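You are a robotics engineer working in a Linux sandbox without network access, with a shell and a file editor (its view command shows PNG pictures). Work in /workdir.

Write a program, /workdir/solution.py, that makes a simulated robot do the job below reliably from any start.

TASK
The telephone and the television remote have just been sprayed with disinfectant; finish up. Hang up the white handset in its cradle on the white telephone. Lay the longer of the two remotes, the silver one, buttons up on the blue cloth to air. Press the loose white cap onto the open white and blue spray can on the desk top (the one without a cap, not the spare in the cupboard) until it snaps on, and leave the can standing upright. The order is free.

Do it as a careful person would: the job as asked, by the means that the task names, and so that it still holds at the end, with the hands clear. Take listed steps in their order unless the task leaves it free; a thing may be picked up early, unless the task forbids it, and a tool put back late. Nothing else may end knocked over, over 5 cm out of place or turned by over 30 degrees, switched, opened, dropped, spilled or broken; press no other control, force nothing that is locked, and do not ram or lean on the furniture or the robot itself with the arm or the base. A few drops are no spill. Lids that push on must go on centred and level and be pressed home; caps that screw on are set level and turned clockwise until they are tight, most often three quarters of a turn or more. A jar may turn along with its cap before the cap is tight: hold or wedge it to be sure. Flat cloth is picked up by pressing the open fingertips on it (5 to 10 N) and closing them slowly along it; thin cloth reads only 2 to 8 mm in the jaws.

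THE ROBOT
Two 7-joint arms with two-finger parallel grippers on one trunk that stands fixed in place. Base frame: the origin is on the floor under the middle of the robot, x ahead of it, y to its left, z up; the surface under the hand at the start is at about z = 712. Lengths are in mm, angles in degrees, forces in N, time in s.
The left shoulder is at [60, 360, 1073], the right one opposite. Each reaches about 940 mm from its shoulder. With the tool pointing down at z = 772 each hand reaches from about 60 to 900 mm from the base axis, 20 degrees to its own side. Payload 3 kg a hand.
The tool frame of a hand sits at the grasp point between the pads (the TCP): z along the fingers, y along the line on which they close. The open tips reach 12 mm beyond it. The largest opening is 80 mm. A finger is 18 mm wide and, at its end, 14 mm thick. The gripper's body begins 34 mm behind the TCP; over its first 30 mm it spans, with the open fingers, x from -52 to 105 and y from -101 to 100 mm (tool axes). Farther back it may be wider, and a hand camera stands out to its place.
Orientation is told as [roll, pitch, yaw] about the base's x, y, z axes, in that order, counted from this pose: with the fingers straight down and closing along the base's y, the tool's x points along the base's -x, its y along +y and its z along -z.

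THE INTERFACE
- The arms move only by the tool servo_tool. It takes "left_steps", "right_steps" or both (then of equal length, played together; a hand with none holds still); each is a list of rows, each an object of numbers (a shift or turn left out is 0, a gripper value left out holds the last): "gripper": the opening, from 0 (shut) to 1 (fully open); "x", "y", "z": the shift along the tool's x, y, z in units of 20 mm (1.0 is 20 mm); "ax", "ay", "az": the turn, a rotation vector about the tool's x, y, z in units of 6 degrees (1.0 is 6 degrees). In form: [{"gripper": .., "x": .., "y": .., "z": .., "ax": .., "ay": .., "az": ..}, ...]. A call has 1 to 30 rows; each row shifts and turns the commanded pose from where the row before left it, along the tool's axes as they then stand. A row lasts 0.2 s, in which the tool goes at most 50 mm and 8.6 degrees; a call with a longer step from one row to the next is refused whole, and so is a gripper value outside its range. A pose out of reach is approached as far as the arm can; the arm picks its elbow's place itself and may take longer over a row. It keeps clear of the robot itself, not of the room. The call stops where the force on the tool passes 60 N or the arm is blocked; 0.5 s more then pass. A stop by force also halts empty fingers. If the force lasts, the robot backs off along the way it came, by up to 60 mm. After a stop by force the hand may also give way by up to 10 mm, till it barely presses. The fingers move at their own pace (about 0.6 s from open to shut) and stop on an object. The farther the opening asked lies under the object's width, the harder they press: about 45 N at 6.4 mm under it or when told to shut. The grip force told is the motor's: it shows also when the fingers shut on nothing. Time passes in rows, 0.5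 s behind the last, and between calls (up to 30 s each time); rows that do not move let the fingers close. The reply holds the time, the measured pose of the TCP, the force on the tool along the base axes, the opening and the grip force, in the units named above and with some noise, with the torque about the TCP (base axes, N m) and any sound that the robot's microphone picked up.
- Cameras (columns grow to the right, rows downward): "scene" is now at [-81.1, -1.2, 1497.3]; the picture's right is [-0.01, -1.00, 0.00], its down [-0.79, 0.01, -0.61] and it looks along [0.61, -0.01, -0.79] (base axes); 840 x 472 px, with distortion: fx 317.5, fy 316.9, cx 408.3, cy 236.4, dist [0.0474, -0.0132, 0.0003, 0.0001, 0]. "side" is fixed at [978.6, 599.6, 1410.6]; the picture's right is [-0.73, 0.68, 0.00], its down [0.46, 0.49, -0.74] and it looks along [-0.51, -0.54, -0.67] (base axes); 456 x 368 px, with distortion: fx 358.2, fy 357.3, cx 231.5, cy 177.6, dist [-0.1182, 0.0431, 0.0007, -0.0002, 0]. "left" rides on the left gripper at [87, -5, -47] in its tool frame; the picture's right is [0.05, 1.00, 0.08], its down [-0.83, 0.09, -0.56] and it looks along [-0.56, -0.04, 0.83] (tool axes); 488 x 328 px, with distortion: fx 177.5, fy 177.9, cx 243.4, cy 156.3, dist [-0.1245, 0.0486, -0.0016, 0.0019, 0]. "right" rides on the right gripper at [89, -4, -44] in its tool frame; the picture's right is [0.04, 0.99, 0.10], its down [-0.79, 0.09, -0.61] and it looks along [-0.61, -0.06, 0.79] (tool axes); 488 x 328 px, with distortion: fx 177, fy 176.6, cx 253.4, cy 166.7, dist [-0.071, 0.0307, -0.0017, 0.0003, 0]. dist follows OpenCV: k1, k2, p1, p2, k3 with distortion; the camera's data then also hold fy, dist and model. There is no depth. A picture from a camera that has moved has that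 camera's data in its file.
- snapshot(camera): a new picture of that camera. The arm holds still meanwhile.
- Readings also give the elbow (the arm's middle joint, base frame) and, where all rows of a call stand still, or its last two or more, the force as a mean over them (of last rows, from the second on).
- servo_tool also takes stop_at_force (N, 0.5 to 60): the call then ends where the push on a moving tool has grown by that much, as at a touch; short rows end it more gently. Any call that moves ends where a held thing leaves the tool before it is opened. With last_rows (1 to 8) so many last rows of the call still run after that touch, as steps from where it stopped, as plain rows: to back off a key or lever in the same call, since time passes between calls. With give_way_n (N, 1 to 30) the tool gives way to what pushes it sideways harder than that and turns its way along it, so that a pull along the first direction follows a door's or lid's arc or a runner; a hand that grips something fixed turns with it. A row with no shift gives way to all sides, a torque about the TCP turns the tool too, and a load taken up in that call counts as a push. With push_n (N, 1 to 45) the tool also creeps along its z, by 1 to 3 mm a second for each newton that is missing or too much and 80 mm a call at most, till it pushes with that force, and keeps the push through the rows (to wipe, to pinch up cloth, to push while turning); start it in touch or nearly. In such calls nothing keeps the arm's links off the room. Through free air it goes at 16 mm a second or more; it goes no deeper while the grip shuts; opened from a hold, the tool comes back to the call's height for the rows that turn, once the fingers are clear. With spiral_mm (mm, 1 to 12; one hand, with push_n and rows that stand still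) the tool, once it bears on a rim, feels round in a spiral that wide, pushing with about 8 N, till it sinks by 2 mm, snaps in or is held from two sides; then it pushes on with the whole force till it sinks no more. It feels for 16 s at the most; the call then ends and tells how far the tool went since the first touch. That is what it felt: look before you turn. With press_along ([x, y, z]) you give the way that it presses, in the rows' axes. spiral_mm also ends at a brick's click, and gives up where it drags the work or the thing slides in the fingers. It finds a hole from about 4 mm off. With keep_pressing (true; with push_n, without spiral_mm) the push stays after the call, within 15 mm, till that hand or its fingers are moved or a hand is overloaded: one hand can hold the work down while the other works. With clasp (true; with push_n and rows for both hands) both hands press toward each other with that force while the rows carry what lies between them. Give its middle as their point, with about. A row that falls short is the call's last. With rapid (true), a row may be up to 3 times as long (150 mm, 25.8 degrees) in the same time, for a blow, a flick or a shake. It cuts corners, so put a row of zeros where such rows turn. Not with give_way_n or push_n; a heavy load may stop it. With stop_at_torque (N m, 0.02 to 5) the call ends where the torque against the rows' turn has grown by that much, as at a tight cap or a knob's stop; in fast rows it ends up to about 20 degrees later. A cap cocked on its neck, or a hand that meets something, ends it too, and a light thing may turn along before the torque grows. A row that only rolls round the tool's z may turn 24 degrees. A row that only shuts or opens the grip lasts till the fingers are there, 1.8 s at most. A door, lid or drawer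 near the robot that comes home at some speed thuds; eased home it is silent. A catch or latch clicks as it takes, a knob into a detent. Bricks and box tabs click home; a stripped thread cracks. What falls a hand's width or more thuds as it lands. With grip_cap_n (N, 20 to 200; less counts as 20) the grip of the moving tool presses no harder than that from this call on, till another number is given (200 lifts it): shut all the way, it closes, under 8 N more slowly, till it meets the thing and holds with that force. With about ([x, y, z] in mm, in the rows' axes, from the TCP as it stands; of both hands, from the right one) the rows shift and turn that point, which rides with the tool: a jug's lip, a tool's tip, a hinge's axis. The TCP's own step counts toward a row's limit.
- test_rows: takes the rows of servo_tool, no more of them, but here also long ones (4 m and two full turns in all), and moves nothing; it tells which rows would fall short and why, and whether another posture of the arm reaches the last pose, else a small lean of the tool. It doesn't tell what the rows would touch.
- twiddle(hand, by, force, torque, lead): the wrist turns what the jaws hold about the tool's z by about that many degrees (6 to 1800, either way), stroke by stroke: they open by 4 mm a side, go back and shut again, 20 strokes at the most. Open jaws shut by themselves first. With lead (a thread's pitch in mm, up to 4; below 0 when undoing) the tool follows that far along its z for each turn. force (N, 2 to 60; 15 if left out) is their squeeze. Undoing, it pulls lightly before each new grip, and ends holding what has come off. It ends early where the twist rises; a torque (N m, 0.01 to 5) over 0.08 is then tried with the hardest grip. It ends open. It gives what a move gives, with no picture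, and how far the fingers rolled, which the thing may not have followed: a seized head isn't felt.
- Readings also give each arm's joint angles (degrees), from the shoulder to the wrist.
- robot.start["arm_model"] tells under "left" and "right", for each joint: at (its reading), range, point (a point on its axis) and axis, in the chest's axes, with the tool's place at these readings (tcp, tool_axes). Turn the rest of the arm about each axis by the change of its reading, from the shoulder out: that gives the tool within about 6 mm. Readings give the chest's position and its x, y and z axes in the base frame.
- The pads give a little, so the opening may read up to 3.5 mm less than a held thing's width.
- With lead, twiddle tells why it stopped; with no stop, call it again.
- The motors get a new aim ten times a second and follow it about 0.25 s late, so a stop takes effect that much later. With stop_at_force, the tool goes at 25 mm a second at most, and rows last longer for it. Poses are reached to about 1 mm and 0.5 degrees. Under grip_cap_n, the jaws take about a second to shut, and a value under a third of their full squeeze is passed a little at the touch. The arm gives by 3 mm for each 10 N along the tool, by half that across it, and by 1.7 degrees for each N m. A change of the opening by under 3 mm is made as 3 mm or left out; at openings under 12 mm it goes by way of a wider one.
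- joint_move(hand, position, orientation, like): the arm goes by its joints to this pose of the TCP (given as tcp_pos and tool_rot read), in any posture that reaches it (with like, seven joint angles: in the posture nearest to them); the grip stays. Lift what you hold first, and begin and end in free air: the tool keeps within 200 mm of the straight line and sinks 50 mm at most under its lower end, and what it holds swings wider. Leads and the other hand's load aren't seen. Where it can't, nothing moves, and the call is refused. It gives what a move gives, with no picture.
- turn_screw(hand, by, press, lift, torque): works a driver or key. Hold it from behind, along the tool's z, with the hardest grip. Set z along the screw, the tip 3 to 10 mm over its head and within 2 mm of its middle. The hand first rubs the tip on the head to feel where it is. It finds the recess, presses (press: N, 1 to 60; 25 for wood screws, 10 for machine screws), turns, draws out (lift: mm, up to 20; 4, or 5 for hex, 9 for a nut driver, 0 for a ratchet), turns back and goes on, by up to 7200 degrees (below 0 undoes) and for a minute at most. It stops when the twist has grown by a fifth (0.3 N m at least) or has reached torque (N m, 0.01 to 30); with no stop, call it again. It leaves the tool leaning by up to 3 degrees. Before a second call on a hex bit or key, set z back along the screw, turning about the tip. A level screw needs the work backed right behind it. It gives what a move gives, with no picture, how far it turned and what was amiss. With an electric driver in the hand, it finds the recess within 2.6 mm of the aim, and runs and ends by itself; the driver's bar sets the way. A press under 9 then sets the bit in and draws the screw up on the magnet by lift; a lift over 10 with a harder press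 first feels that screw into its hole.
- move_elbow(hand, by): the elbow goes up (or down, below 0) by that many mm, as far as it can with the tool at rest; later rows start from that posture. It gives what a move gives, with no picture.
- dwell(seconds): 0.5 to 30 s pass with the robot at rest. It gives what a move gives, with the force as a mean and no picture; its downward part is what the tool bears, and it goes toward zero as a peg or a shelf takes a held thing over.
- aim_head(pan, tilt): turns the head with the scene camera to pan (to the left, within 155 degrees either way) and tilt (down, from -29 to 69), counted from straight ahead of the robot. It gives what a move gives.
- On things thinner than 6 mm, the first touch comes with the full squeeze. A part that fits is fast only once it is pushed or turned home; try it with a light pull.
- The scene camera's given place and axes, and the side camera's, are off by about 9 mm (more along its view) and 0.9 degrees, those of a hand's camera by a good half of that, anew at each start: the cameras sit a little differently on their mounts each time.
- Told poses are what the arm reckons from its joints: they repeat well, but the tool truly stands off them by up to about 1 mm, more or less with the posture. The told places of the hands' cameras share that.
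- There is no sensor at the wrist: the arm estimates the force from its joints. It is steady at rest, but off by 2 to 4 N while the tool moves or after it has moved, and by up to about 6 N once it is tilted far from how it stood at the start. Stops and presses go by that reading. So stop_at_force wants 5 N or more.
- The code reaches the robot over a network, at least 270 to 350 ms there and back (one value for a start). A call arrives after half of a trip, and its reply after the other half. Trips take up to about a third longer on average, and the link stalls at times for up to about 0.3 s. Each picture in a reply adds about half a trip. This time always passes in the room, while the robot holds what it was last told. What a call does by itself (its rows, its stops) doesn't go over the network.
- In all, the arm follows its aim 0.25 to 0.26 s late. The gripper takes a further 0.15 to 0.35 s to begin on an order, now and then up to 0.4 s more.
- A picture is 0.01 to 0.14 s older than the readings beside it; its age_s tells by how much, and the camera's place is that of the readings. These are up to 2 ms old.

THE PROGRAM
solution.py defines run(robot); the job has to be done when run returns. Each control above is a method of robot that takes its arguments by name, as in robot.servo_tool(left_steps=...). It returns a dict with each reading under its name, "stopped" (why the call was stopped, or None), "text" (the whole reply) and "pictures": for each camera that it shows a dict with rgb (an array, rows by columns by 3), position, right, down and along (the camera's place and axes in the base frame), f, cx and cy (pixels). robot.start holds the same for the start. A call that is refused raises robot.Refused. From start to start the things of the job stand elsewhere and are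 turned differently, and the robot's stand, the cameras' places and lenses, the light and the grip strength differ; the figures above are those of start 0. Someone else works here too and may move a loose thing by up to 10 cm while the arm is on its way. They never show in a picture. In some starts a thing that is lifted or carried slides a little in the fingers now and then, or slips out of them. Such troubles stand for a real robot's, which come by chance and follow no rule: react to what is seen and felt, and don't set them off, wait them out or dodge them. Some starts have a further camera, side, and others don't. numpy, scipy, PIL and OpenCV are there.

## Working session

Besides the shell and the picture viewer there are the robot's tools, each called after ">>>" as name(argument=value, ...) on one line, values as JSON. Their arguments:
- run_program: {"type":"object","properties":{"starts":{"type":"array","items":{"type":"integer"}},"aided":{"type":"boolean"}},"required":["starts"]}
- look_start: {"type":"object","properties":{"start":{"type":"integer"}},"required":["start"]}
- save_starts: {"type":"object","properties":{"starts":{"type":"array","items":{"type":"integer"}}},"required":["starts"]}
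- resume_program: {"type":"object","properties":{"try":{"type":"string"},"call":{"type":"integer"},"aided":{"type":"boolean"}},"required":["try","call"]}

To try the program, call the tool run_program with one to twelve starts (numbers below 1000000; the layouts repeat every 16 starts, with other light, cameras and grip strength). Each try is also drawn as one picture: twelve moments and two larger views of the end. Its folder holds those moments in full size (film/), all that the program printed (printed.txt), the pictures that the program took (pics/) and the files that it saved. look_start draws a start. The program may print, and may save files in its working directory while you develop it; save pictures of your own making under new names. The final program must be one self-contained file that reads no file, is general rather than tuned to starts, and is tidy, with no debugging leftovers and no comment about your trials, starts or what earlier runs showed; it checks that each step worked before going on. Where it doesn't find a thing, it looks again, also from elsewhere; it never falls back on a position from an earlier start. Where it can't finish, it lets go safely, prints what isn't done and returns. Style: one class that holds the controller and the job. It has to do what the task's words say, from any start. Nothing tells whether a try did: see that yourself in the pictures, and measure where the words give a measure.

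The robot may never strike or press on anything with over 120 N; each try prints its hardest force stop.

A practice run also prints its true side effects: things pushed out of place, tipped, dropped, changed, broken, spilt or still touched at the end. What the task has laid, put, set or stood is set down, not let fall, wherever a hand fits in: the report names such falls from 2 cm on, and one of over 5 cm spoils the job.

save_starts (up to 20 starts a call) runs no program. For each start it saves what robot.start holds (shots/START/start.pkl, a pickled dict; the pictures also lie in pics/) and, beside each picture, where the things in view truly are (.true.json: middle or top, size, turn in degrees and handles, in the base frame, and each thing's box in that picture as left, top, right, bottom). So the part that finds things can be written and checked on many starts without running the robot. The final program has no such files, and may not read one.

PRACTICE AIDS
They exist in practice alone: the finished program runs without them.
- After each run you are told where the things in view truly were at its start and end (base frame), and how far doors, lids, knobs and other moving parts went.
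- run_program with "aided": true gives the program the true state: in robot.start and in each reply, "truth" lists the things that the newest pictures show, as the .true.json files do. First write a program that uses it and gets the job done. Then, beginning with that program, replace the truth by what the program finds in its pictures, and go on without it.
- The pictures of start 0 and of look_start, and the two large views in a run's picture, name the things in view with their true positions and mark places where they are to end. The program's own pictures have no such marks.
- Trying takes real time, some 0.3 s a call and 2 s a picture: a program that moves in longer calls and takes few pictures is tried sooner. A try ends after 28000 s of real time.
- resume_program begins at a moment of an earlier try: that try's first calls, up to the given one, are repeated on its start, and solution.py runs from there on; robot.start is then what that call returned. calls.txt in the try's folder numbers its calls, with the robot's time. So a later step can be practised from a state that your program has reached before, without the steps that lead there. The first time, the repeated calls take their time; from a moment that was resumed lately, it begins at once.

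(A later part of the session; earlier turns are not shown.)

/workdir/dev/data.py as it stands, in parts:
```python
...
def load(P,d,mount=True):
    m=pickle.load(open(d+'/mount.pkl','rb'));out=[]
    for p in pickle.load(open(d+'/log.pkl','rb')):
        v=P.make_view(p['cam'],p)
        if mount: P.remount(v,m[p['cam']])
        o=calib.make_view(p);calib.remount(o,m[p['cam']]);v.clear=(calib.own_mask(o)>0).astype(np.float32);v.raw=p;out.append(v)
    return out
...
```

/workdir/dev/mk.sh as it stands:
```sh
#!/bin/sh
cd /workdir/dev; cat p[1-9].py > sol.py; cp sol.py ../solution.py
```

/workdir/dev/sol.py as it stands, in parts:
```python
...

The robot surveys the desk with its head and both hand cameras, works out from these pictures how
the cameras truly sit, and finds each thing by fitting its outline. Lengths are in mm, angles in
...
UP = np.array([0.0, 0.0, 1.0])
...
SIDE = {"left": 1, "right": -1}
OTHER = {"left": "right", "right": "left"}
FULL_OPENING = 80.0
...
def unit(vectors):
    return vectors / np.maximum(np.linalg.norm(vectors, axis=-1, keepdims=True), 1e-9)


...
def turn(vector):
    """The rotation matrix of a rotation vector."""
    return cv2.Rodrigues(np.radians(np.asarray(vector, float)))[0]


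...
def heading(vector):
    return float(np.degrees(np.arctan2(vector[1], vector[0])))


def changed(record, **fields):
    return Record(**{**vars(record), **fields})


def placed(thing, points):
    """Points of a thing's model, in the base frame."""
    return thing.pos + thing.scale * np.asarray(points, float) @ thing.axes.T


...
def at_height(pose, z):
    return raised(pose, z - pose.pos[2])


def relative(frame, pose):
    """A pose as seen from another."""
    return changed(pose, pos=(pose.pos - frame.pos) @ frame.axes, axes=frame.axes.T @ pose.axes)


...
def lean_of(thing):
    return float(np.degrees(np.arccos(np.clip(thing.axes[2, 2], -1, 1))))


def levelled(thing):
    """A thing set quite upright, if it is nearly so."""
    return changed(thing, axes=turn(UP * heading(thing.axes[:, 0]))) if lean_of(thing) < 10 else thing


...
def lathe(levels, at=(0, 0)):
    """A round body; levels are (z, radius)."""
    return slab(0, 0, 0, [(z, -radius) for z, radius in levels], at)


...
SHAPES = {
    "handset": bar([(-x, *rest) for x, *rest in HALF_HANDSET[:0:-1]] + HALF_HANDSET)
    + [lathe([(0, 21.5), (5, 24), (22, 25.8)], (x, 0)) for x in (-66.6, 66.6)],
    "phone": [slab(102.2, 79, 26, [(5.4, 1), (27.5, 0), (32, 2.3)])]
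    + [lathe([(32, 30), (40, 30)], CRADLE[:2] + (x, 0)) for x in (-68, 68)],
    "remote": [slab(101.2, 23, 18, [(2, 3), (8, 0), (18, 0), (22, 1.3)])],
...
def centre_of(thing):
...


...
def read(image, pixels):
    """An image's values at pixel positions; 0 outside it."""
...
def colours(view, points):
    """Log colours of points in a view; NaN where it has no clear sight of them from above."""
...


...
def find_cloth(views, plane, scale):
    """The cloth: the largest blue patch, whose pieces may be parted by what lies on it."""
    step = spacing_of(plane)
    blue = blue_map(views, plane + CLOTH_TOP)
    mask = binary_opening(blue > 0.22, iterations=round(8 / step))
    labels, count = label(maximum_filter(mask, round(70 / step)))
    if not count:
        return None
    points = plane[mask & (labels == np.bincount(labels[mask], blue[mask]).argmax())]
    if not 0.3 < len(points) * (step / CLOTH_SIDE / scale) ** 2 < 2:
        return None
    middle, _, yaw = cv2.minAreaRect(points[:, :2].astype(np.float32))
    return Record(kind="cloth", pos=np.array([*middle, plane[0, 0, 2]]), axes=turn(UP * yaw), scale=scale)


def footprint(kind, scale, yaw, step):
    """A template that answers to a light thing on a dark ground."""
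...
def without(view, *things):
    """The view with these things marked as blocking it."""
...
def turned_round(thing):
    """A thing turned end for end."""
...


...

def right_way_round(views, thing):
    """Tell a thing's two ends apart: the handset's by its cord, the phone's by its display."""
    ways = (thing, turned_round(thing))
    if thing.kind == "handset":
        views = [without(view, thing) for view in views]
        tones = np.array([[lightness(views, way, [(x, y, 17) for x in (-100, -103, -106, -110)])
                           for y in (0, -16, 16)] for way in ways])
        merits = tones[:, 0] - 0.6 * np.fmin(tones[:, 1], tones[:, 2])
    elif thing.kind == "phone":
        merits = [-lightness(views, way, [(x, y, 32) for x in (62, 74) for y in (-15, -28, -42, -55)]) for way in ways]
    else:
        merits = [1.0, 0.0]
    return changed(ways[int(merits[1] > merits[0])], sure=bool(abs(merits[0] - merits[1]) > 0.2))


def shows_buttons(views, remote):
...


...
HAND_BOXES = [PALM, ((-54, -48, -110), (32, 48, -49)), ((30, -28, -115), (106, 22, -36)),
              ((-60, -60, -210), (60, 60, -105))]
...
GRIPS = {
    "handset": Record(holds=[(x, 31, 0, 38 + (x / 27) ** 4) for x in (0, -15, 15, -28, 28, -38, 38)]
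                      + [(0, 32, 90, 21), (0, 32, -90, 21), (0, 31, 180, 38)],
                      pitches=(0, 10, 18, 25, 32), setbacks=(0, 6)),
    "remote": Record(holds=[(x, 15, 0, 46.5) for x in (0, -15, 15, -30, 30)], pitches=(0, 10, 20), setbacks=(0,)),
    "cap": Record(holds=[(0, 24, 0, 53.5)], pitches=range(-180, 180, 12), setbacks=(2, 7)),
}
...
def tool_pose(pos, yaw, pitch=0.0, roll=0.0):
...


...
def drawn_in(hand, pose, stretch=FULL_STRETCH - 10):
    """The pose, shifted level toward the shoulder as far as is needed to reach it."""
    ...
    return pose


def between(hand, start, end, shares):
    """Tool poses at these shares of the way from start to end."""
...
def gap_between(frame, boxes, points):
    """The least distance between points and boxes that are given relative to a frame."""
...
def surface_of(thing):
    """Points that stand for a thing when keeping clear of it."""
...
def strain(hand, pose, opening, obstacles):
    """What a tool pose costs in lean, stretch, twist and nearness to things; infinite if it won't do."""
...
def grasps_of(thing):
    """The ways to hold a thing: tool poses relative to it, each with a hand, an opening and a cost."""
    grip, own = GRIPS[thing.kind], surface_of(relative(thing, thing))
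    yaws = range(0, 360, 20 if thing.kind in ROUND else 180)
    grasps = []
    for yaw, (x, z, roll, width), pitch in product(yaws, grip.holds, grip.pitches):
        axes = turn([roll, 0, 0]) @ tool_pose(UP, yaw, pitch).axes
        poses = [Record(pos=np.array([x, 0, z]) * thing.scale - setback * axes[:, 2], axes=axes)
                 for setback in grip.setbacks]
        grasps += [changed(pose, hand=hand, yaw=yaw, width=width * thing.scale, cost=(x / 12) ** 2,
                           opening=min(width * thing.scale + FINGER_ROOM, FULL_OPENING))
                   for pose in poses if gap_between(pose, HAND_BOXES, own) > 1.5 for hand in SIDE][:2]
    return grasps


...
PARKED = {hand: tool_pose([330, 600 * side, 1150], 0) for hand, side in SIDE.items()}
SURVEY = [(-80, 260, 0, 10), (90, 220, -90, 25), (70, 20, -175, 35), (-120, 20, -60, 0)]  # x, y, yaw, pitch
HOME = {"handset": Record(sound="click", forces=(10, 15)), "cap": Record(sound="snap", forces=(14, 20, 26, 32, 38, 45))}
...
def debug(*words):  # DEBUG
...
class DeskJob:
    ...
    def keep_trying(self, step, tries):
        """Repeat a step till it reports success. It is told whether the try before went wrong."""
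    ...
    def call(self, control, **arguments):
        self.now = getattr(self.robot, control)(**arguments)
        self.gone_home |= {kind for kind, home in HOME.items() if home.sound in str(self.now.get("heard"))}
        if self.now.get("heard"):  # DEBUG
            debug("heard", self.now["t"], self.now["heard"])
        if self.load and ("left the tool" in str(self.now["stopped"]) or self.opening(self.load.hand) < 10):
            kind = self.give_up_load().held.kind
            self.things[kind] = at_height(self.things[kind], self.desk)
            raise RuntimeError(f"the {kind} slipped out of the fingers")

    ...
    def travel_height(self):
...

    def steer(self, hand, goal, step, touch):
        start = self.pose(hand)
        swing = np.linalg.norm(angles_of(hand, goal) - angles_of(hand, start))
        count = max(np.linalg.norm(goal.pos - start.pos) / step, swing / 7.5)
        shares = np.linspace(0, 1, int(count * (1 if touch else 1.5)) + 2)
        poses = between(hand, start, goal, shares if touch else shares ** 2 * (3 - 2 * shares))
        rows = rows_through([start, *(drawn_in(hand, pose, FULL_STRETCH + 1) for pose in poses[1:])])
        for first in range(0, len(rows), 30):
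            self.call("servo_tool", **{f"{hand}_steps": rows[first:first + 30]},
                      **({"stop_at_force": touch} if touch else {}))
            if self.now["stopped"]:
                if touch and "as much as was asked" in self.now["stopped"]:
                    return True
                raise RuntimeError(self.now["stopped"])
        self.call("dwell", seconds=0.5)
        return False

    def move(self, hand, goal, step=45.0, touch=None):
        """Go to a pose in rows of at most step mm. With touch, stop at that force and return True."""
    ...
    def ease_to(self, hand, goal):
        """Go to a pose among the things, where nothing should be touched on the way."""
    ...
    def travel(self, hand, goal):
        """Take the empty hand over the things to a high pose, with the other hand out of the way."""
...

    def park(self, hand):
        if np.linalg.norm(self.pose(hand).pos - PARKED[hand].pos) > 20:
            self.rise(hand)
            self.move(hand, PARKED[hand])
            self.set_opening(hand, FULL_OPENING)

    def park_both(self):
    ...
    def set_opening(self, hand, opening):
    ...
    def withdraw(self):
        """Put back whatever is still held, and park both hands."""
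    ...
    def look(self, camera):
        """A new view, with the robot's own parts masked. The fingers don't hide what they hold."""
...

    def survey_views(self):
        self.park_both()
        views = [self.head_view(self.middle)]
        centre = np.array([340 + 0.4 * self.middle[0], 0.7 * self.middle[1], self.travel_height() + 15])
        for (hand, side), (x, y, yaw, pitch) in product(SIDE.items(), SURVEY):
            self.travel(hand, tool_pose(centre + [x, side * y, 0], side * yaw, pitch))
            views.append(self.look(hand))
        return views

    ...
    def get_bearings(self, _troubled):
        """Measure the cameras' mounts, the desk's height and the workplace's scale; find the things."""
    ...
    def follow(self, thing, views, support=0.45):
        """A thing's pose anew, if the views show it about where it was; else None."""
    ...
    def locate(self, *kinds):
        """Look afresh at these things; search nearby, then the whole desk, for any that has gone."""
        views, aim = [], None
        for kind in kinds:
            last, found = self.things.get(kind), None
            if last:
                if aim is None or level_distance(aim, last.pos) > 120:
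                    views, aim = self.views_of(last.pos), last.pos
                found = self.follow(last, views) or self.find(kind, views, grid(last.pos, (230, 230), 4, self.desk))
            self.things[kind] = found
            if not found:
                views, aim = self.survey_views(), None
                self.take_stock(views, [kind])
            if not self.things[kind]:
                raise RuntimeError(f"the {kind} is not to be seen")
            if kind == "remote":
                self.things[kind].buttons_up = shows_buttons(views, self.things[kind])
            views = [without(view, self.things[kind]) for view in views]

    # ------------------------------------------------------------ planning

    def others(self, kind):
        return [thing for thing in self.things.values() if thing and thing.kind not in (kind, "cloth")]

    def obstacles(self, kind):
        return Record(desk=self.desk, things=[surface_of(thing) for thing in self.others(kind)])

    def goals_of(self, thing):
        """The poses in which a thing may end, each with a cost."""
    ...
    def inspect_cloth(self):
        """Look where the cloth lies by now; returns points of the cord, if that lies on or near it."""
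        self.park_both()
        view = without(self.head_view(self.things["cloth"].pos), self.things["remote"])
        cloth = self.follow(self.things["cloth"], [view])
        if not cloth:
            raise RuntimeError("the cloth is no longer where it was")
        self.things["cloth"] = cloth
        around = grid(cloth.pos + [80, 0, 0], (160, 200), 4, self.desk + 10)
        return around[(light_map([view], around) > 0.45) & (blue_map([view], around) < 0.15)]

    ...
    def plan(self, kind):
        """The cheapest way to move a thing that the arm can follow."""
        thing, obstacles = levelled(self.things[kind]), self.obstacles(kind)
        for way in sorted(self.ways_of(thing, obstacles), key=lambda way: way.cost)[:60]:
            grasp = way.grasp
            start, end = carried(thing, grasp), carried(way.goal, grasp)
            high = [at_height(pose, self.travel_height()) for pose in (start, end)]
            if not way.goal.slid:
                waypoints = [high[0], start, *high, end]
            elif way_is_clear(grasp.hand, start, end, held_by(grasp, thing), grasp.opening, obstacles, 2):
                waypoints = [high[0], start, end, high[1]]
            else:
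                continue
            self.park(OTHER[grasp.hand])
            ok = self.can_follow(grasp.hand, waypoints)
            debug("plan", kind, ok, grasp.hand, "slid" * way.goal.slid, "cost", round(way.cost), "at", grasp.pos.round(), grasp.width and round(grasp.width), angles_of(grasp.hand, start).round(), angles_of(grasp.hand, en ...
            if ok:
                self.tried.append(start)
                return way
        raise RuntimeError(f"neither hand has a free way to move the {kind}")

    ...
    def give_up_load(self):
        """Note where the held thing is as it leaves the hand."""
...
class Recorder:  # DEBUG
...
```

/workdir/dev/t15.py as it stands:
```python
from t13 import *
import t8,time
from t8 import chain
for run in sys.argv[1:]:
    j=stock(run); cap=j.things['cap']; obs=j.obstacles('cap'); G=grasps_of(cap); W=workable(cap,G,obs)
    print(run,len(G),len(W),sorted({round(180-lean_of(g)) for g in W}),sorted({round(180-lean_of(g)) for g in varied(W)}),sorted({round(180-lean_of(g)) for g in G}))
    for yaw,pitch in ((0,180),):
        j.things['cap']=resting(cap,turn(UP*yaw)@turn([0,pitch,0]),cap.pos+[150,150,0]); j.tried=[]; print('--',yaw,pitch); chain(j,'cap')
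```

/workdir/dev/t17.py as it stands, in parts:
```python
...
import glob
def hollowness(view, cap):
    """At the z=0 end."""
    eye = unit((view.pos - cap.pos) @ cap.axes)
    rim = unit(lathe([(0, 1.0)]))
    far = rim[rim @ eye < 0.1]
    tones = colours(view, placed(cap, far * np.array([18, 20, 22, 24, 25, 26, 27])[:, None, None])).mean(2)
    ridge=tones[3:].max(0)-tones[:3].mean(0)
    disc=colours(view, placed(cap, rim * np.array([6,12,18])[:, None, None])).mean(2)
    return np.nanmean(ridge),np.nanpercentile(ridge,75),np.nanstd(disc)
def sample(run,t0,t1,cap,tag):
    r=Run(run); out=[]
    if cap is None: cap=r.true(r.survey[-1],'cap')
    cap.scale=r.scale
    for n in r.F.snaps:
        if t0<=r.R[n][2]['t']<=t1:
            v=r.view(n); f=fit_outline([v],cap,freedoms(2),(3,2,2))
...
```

```bash
cd /workdir/dev && python - <<'E'
s=open('p2.py').read()
s=s.replace('''def right_way_round(views, thing):
    """Tell a thing's two ends apart: the handset's by its cord, the phone's by its display."""
''','''def hollowness(view, cap):
    """How much a view speaks for the cap's open end being where the model has it: a light rim, an uneven inside."""
    eye = (view.pos - cap.pos) @ cap.axes
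    rim = lathe([(0, 1.0)])
    tones = colours(view, placed(cap, rim * np.reshape([6, 12, 18, 20, 22, 24, 25, 26, 27], (-1, 1, 1)))).mean(2)
    if unit(eye)[2] > -0.25 or np.isnan(tones).any():
        return 0.0
    ridge = (tones[5:].max(0) - tones[2:5].mean(0))[rim @ unit(eye) < 0.1].mean()
    sharpness = view.focal[0] * eye[2] / (eye @ eye)
    return 5 * sharpness ** 2 * float(np.clip(ridge + tones[:3].std() - 0.14, -0.15, 0.15))


def right_way_round(views, thing):
    """Tell a thing's two ends apart: the handset's by its cord, the phone's by its display, the cap's by its hollow."""
''')
s=s.replace('''    else:
        merits = [1.0, 0.0]
''','''    elif thing.kind == "cap":
        merits = [sum(hollowness(view, way) for view in views) for way in ways]
    else:
        merits = [1.0, 0.0]
''')
s=s.replace('''axes=turn(UP * yaw), scale=scale)


def footprint''','''axes=turn(UP * yaw), scale=scale, sure=True)


def footprint''')
open('p2.py','w').write(s)
s=open('p3.py').read()
s=s.replace('''    grip, own = GRIPS[thing.kind], surface_of(relative(thing, thing))
''','''    grip, own = GRIPS[thing.kind], np.vstack(SHAPES[thing.kind]) * thing.scale
''')
s=s.replace("gap_between(pose, HAND_BOXES, own) > 1.5","gap_between(pose, HAND_BOXES, own) > 2.5")
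s=s.replace("setbacks=(2, 7))","setbacks=(2, 6, 10))")
open('p3.py','w').write(s)
s=open('p4.py').read()
s=s.replace('''SURVEY = [''','''REST_POSTURE = [-20, -38, -15, 140, -10, 76, -32]
SURVEY = [''')
s=s.replace('''            self.move(hand, PARKED[hand])
            self.set_opening(hand, FULL_OPENING)
''','''            self.steer(hand, PARKED[hand])
            if np.abs(np.subtract(self.now[f"{hand}_joint angles"], REST_POSTURE)).max() > 20:
                self.call("joint_move", hand=hand, position=PARKED[hand].pos.tolist(), orientation=[0, 0, 0],
                          like=REST_POSTURE)
            self.set_opening(hand, FULL_OPENING)
''')
s=s.replace('''    def park(self, hand):
''','''    def park(self, hand):
        """Take a hand out of the way, and unwind the arm if its joints have wandered off."""
''')
s=s.replace("def steer(self, hand, goal, step, touch):","def steer(self, hand, goal, step=45.0, touch=None):")
s=s.replace('''            self.things[kind] = at_height(self.things[kind], self.desk)
''','''            self.things[kind] = changed(at_height(self.things[kind], self.desk), sure=False)
''')
s=s.replace('''    def survey_views(self):''','''    def end_view(self, cap):
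        """A close, slanted view of one end of a cap that lies on its side."""
        obstacles, choices = self.obstacles(cap.kind), []
        for hand, swing, back, height in product(SIDE, (0, -30, 30), (60, 0), (70, 130, 200, 270)):
            yaw = heading(cap.axes[:, 2]) + swing
            pose = tool_pose(centre_of(cap) + turn(UP * yaw) @ [-back, 0, height], yaw)
            cost = strain(hand, pose, FULL_OPENING, obstacles) + (abs(swing) + height - back) / 20
            choices.append(Record(hand=hand, pose=drawn_in(hand, pose), cost=min(cost, 1000 - height)))
        best = min(choices, key=lambda choice: choice.cost)
        self.travel(best.hand, at_height(best.pose, self.travel_height()))
        self.ease_to(best.hand, best.pose)
        return self.look(best.hand)

    def survey_views(self):''')
old=s[s.index('            if kind == "remote":\n                self.things[kind].buttons_up'):s.index("            views = [without(view, self.things[kind])")]
s=s.replace(old,"            self.things[kind] = self.examine(self.things[kind], views)\n")
s=s.replace('''    # ------------------------------------------------------------ planning
''','''    def examine(self, thing, views):
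        """A thing, with what its outline leaves open settled: which way round and which way up it is."""
        if thing.kind == "remote":
            return changed(thing, sure=True, buttons_up=shows_buttons(views, thing))
        if thing.kind == "cap" and 45 < lean_of(thing) < 135:
            ends = [self.end_view(way) for way in (thing, turned_round(thing))]
            thing = self.follow(thing, ends + views) or thing
            debug("ends", [[round(hollowness(view, way), 2) for view in ends + views] for way in (thing, turned_round(thing))])
            return right_way_round(ends + views, thing)
        return thing if thing.sure else right_way_round(views, thing)

    # ------------------------------------------------------------ planning
''')
s=s.replace('''        thing, obstacles = levelled(self.things[kind]), self.obstacles(kind)
        for way''','''        self.park_both()
        thing, obstacles = levelled(self.things[kind]), self.obstacles(kind)
        for way''')
s=s.replace("            self.park(OTHER[grasp.hand])\n            ok =","            ok =")
s=s.replace('''        self.park_both()
        view = without(self.head_view''','''        view = without(self.head_view''')
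open('p4.py','w').write(s)
E
sed -i 's/for yaw,pitch in .*:/for yaw,pitch in ((0,0),(0,90),(0,180)):/' t15.py; sh mk.sh; python t15.py 017_start107
cat > h2.py <<'E'
# harness: drops things (opens the fingers in mid-carry) to practise recovery
import sys; sys.path.insert(0,'/workdir/dev')
import importlib, sol; importlib.reload(sol)
from sol import *
KINDS=__KINDS__; DROPS=__DROPS__
class Dropper(DeskJob):
    def carry_over(self,goal,clearance,cord_pull):
        kind=self.load.held.kind
        if goal.base and self.left.get(kind,0)>0:
            self.left[kind]-=1; hand=self.load.hand; move=self.move; n=[0]; share=self.rng.uniform(0,0.9)
            def fake(h,g,step=45.0,touch=None):
                n[0]+=1
                if n[0]==3:
                    move(h,between(h,self.pose(h),g,[share])[0],step); debug('DROP',self.now['t'],kind,self.pose(h).pos.round(),round(self.pose(h).pos[2]-self.desk))
                    self.move=move; load=self.give_up_load(); self.set_opening(h,load.opening); self.call('dwell',seconds=1.5)
                    self.things[kind]=changed(at_height(self.things[kind],self.desk),sure=False); raise RuntimeError('dropped')
                return move(h,g,step,touch)
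            self.move=fake
        super().carry_over(goal,clearance,cord_pull)
def run(robot):
    j=Dropper(Recorder(robot)); j.left={k:DROPS for k in KINDS}; j.rng=np.random.default_rng(int(np.asarray(robot.start['pictures']['scene']['rgb']).sum()))
    j.get_bearings(False)
    for k in KINDS: print(k,j.keep_trying(partial(j.work_on,k),5+DROPS))
    j.withdraw()
E
sed 's/__KINDS__/["cap"]/; s/__DROPS__/2/' h2.py > ../solution.py
```

```text
017_start107 1080 87 [0, 12, 24, 36, 48] [0, 12, 24, 36, 48] [0, 12, 24, 36, 48, 60, 72, 84, 96, 108, 120, 132, 144, 156, 168, 180]
-- 0 0
right  cost 11 at [ 0.  0. 26.] 54 [60.  0.  0.] [60.  0.  0.] to [ 787. -193.  860.] 0 0 can 579 658
-- 0 90
right  cost 27 at [-2.  0. 25.] 54 [ 0. 30.  0.] [ 60. -60.  -0.] to [ 787. -193.  860.] 60 0 can 665 568
-- 0 180
right  cost 110 at [ 2.  4. 20.] 54 [120.  48.   0.] [120. -24.   0.] to [552. 215. 758.] -160 108 None 644 664
left  cost 53 at [ 1.  1. 25.] 54 [120.  48.  -0.] [-60. -60.   0.] to [ 787. -193.  860.] 60 0 can 376 707
   15.5 s
```

>>> run_program(starts=[100,107,110], aided=true)

```text
start 100: the program ran to its end; ended at 718 s after 326 calls; force stops 0; side effects: spray/cap was dropped, not set down; tv remote lies mostly off the cloth; picture: runs/019_start100/film.png
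truly, at the start (base frame, mm): telephone handset middle [877.0, -158.0, 815.0], turned -151.0 degrees; telephone cradle top [798.0, 206.0, 828.0], turned -85.0 degrees; television remote middle [479.0, -511.0, 804.0], turned 87.0 degrees; blue screen cloth middle [500.0, 15.0, 796.0], its own corners [[576.0, 104.0, 796.0], [416.0, 90.0, 795.0], [429.0, -69.0, 795.0], [588.0, -55.0, 795.0]], 100% lying open; disinfectant spray can middle [667.0, -313.0, 880.0], turned -82.0 degrees; black cleaner cap middle [612.0, -616.0, 965.0], turned 180.0 degrees; disinfectant spray button middle [667.0, -313.0, 978.0], slid to -0.0 (shut 0.0, open 3.0); green fogger cap middle [579.0, -147.0, 931.0], turned -170.0 degrees; television remote channel down button middle [492.0, -466.0, 817.0], slid to -0.0 (shut 0.0, open 1.0); television remote channel up button middle [493.0, -447.0, 817.0], slid to -0.0 (shut 0.0, open 1.0); television remote number three button middle [494.0, -491.0, 817.0], slid to -0.0 (shut 0.0, open 1.0); black screen cleaner can middle [612.0, -616.0, 872.0], turned 180.0 degrees; television remote number two button middle [480.0, -491.0, 817.0], slid to -0.0 (shut 0.0, open 1.0); television remote volume down button middle [469.0, -465.0, 817.0], slid to -0.0 (shut 0.0, open 1.0); television remote number six button middle [493.0, -511.0, 817.0], slid to -0.0 (shut 0.0, open 1.0); television remote volume up button middle [470.0, -445.0, 817.0], slid to -0.0 (shut 0.0, open 1.0)
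truly, at the end (base frame, mm): telephone handset middle [877.0, -158.0, 815.0], turned -151.0 degrees; telephone cradle top [798.0, 206.0, 828.0], turned -85.0 degrees; television remote middle [479.0, -511.0, 804.0], turned 87.0 degrees; blue screen cloth middle [500.0, 15.0, 796.0], its own corners [[576.0, 104.0, 796.0], [416.0, 90.0, 795.0], [429.0, -69.0, 795.0], [588.0, -55.0, 795.0]], 100% lying open; disinfectant spray can middle [667.0, -313.0, 880.0], turned -82.0 degrees; black cleaner cap middle [612.0, -616.0, 965.0], turned 180.0 degrees; stereo tuning knob middle [577.0, 655.0, 897.0], turned to 0.0 degrees (shut 0.0, open 270.0); television remote volume up button middle [470.0, -445.0, 817.0], slid to -0.0 (shut 0.0, open 1.0); black screen cleaner can middle [612.0, -616.0, 872.0], turned 180.0 degrees
truly, parts that move: disinfectant spray button slides from 0 (shut) to 3 (open) mm: -0 at the start, -0 to -0 on the way, -0 at the end; television remote channel down button slides from 0 (shut) to 1 (open) mm: -0 at the start, -0 to -0 on the way, -0 at the end; television remote channel up button slides from 0 (shut) to 1 (open) mm: -0 at the start, -0 to -0 on the way, -0 at the end; television remote number three button slides from 0 (shut) to 1 (open) mm: -0 at the start, -0 to -0 on the way, -0 at the end; television remote number two button slides from 0 (shut) to 1 (open) mm: -0 at the start, -0 to -0 on the way, -0 at the end; television remote volume down button slides from 0 (shut) to 1 (open) mm: -0 at the start, -0 to -0 on the way, -0 at the end; television remote number six button slides from 0 (shut) to 1 (open) mm: -0 at the start, -0 to -0 on the way, -0 at the end; television remote volume up button slides from 0 (shut) to 1 (open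) mm: -0 at the start, -0 to -0 on the way, -0 at the end
Trouble: dropped
Trouble: dropped
Trouble: neither hand has a free way to move the cap
Trouble: neither hand has a free way to move the cap
Trouble: neither hand has a free way to move the cap
Trouble: neither hand has a free way to move the cap
Trouble: neither hand has a free way to move the cap
cap False

start 107: the program ran to its end; ended at 423 s after 191 calls; force stops 0; side effects: spray/cap was dropped, not set down; tv remote lies mostly off the cloth; picture: runs/019_start107/film.png
truly, at the start (base frame, mm): telephone handset middle [757.0, -57.0, 740.0], turned 105.0 degrees; telephone cradle top [759.0, 191.0, 751.0], turned -96.0 degrees; television remote middle [353.0, -327.0, 730.0], turned 74.0 degrees; blue screen cloth middle [457.0, 66.0, 722.0], its own corners [[540.0, 135.0, 722.0], [392.0, 148.0, 721.0], [378.0, 2.0, 721.0], [525.0, -12.0, 721.0]], 100% lying open; disinfectant spray can middle [787.0, -194.0, 800.0], turned -42.0 degrees; black cleaner cap middle [454.0, -527.0, 878.0], turned 169.0 degrees; black screen cleaner can middle [454.0, -527.0, 792.0], turned 169.0 degrees; card case lid middle [468.0, -419.0, 729.0], turned to -0.0 degrees (shut 0.0, open 115.0); metal card case middle [469.0, -420.0, 723.0], turned -134.0 degrees; order sheet middle [616.0, -443.0, 719.0], its own corners [[729.0, -315.0, 719.0], [520.0, -302.0, 719.0], [503.0, -571.0, 719.0], [712.0, -584.0, 719.0]], 100% lying open; disinfectant spray button middle [787.0, -194.0, 890.0], slid to -0.0 (shut 0.0, open 2.0); green fogger cap middle [514.0, -89.0, 846.0], turned -145.0 degrees; black memory stick middle [494.0, -515.0, 724.0], turned 176.0 degrees; telephone redial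 key middle [704.0, 133.0, 753.0], slid to -0.0 (shut 0.0, open 2.0); telephone flash key middle [701.0, 102.0, 753.0], slid to -0.0 (shut 0.0, open 2.0); telephone number zero key middle [729.0, 115.0, 753.0], slid to -0.0 (shut 0.0, open 2.0)
truly, at the end (base frame, mm): telephone handset middle [757.0, -57.0, 740.0], turned 105.0 degrees; telephone cradle top [759.0, 191.0, 751.0], turned -96.0 degrees; television remote middle [353.0, -327.0, 730.0], turned 74.0 degrees; blue screen cloth middle [457.0, 66.0, 722.0], its own corners [[540.0, 135.0, 722.0], [392.0, 148.0, 721.0], [378.0, 2.0, 721.0], [525.0, -12.0, 721.0]], 100% lying open; disinfectant spray can middle [787.0, -194.0, 800.0], turned -42.0 degrees; black cleaner cap middle [454.0, -527.0, 878.0], turned 169.0 degrees; black screen cleaner can middle [454.0, -527.0, 792.0], turned 169.0 degrees; stereo power button middle [611.0, 582.0, 805.0], slid to -0.0 (shut 0.0, open 2.0)
truly, parts that move: card case lid turns from 0 (shut) to 115 (open) degrees: -0 at the start, -0 to -0 on the way, -0 at the end; disinfectant spray button slides from 0 (shut) to 2 (open) mm: -0 at the start, -0 to -0 on the way, -0 at the end; telephone redial key slides from 0 (shut) to 2 (open) mm: -0 at the start, -0 to -0 on the way, -0 at the end; telephone flash key slides from 0 (shut) to 2 (open) mm: -0 at the start, -0 to -0 on the way, -0 at the end; telephone number zero key slides from 0 (shut) to 2 (open) mm: -0 at the start, -0 to -0 on the way, -0 at the end; left mouse button slides from 0 (shut) to 1 (open) mm: -0 at the start, -0 to -0 on the way, -0 at the end; mouse wheel turns from 0 (shut) to 360 (open) degrees: 0 at the start, 0 to 0 on the way, 0 at the end; right mouse button slides from 0 (shut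) to 1 (open) mm: -0 at the start, -0 to -0 on the way, -0 at the end
Trouble: dropped
Trouble: dropped
Trouble: neither hand has a free way to move the cap
Trouble: neither hand has a free way to move the cap
Trouble: neither hand has a free way to move the cap
Trouble: neither hand has a free way to move the cap
Trouble: neither hand has a free way to move the cap
cap False

start 110: the program ran to its end; ended at 570 s after 245 calls; force stops 0; side effects: tv remote lies mostly off the cloth; picture: runs/019_start110/film.png
truly, at the start (base frame, mm): telephone handset middle [774.0, 58.0, 819.0], turned 0.0 degrees; telephone cradle top [906.0, 370.0, 832.0], turned -89.0 degrees; television remote middle [579.0, -311.0, 808.0], turned 83.0 degrees; blue screen cloth middle [597.0, 194.0, 800.0], its own corners [[677.0, 280.0, 800.0], [516.0, 274.0, 799.0], [521.0, 115.0, 799.0], [681.0, 120.0, 799.0]], 100% lying open; disinfectant spray can middle [900.0, 7.0, 884.0], turned -96.0 degrees; black cleaner cap middle [674.0, -446.0, 970.0], turned 176.0 degrees; television remote power button middle [577.0, -220.0, 821.0], slid to -0.0 (shut 0.0, open 1.0); television remote volume up button middle [575.0, -245.0, 821.0], slid to -0.0 (shut 0.0, open 1.0); television remote mute button middle [602.0, -223.0, 821.0], slid to -0.0 (shut 0.0, open 1.0); television remote channel up button middle [598.0, -248.0, 821.0], slid to -0.0 (shut 0.0, open 1.0); television remote volume down button middle [572.0, -265.0, 821.0], slid to -0.0 (shut 0.0, open 1.0); television remote channel down button middle [595.0, -268.0, 821.0], slid to -0.0 (shut 0.0, open 1.0); green fogger cap middle [664.0, 31.0, 935.0], turned -112.0 degrees; television remote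 last channel button middle [571.0, -374.0, 821.0], slid to -0.0 (shut 0.0, open 1.0); stereo remote back button middle [575.0, -71.0, 818.0], slid to -0.0 (shut 0.0, open 1.0); stereo remote play button middle [559.0, -57.0, 818.0], slid to -0.0 (shut 0.0, open 1.0)
truly, at the end (base frame, mm): telephone handset middle [774.0, 58.0, 819.0], turned 0.0 degrees; telephone cradle top [906.0, 370.0, 832.0], turned -89.0 degrees; television remote middle [579.0, -311.0, 808.0], turned 83.0 degrees; blue screen cloth middle [597.0, 194.0, 800.0], its own corners [[677.0, 280.0, 800.0], [516.0, 274.0, 799.0], [521.0, 115.0, 799.0], [681.0, 120.0, 799.0]], 100% lying open; disinfectant spray can middle [900.0, 7.0, 884.0], turned -96.0 degrees; black cleaner cap middle [674.0, -446.0, 970.0], turned 176.0 degrees; keyboard control key middle [349.0, -628.0, 721.0], slid to -0.0 (shut 0.0, open 4.0); keyboard shift key middle [368.0, -638.0, 722.0], slid to -0.0 (shut 0.0, open 4.0); keyboard caps key middle [388.0, -633.0, 723.0], slid to -0.0 (shut 0.0, open 4.0); keyboard fn key middle [348.0, -652.0, 721.0], slid to -0.0 (shut 0.0, open 4.0); keyboard tab key middle [408.0, -631.0, 725.0], slid to -0.0 (shut 0.0, open 4.0); keyboard a key middle [388.0, -661.0, 723.0], slid to -0.0 (shut 0.0, open 4.0); keyboard z key middle [368.0, -670.0, 722.0], slid to -0.0 (shut 0.0, open 4.0); keyboard q key middle [408.0, -656.0, 725.0], slid to -0.0 (shut 0.0, open 4.0); keyboard tick key middle [428.0, -626.0, 726.0], slid to -0.0 (shut 0.0, open 4.0); keyboard alt key middle [348.0, -677.0, 721.0], slid to -0.0 (shut 0.0, open 4.0)
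truly, parts that move: television remote power button slides from 0 (shut) to 1 (open) mm: -0 at the start, -0 to -0 on the way, -0 at the end; television remote volume up button slides from 0 (shut) to 1 (open) mm: -0 at the start, -0 to -0 on the way, -0 at the end; television remote mute button slides from 0 (shut) to 1 (open) mm: -0 at the start, -0 to -0 on the way, -0 at the end; television remote channel up button slides from 0 (shut) to 1 (open) mm: -0 at the start, -0 to -0 on the way, -0 at the end; television remote volume down button slides from 0 (shut) to 1 (open) mm: -0 at the start, -0 to -0 on the way, -0 at the end; television remote channel down button slides from 0 (shut) to 1 (open) mm: -0 at the start, -0 to -0 on the way, -0 at the end; television remote last channel button slides from 0 (shut) to 1 (open) mm: -0 at the start, -0 to -0 on the way, -0 at the end; stereo remote back button slides from 0 (shut) to 1 (open) mm: -0 at the start, -0 to -0 on the way, -0 at the end
Trouble: dropped
Trouble: neither hand has a free way to move the cap
Trouble: neither hand has a free way to move the cap
Trouble: neither hand has a free way to move the cap
Trouble: neither hand has a free way to move the cap
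Trouble: neither hand has a free way to move the cap
Trouble: neither hand has a free way to move the cap
cap False
```

```bash
cd /workdir && sh dev/mk.sh && wc -l dev/p*.py && ls runs | tail -20 && cat dev/h2.py
```

```text
  394 dev/p1.py
  167 dev/p2.py
  231 dev/p3.py
  728 dev/p4.py
   15 dev/pm.py
    9 dev/pt.py
 1544 total
014_start5
014_start6
015_start12
015_start14
015_start7
015_start8
015_start9
016_start11
016_start13
016_start14
016_start15
016_start3
016_start8
017_start100
017_start107
018_start100
018_start107
019_start100
019_start107
019_start110
# harness: drops things (opens the fingers in mid-carry) to practise recovery
import sys; sys.path.insert(0,'/workdir/dev')
import importlib, sol; importlib.reload(sol)
from sol import *
KINDS=__KINDS__; DROPS=__DROPS__
class Dropper(DeskJob):
    def carry_over(self,goal,clearance,cord_pull):
        kind=self.load.held.kind
        if goal.base and self.left.get(kind,0)>0:
            self.left[kind]-=1; hand=self.load.hand; move=self.move; n=[0]; share=self.rng.uniform(0,0.9)
            def fake(h,g,step=45.0,touch=None):
                n[0]+=1
                if n[0]==3:
                    move(h,between(h,self.pose(h),g,[share])[0],step); debug('DROP',self.now['t'],kind,self.pose(h).pos.round(),round(self.pose(h).pos[2]-self.desk))
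                    self.move=move; load=self.give_up_load(); self.set_opening(h,load.opening); self.call('dwell',seconds=1.5)
                    self.things[kind]=changed(at_height(self.things[kind],self.desk),sure=False); raise RuntimeError('dropped')
                return move(h,g,step,touch)
            self.move=fake
        super().carry_over(goal,clearance,cord_pull)
def run(robot):
    j=Dropper(Recorder(robot)); j.left={k:DROPS for k in KINDS}; j.rng=np.random.default_rng(int(np.asarray(robot.start['pictures']['scene']['rgb']).sum()))
    j.get_bearings(False)
    for k in KINDS: print(k,j.keep_trying(partial(j.work_on,k),5+DROPS))
    j.withdraw()
```

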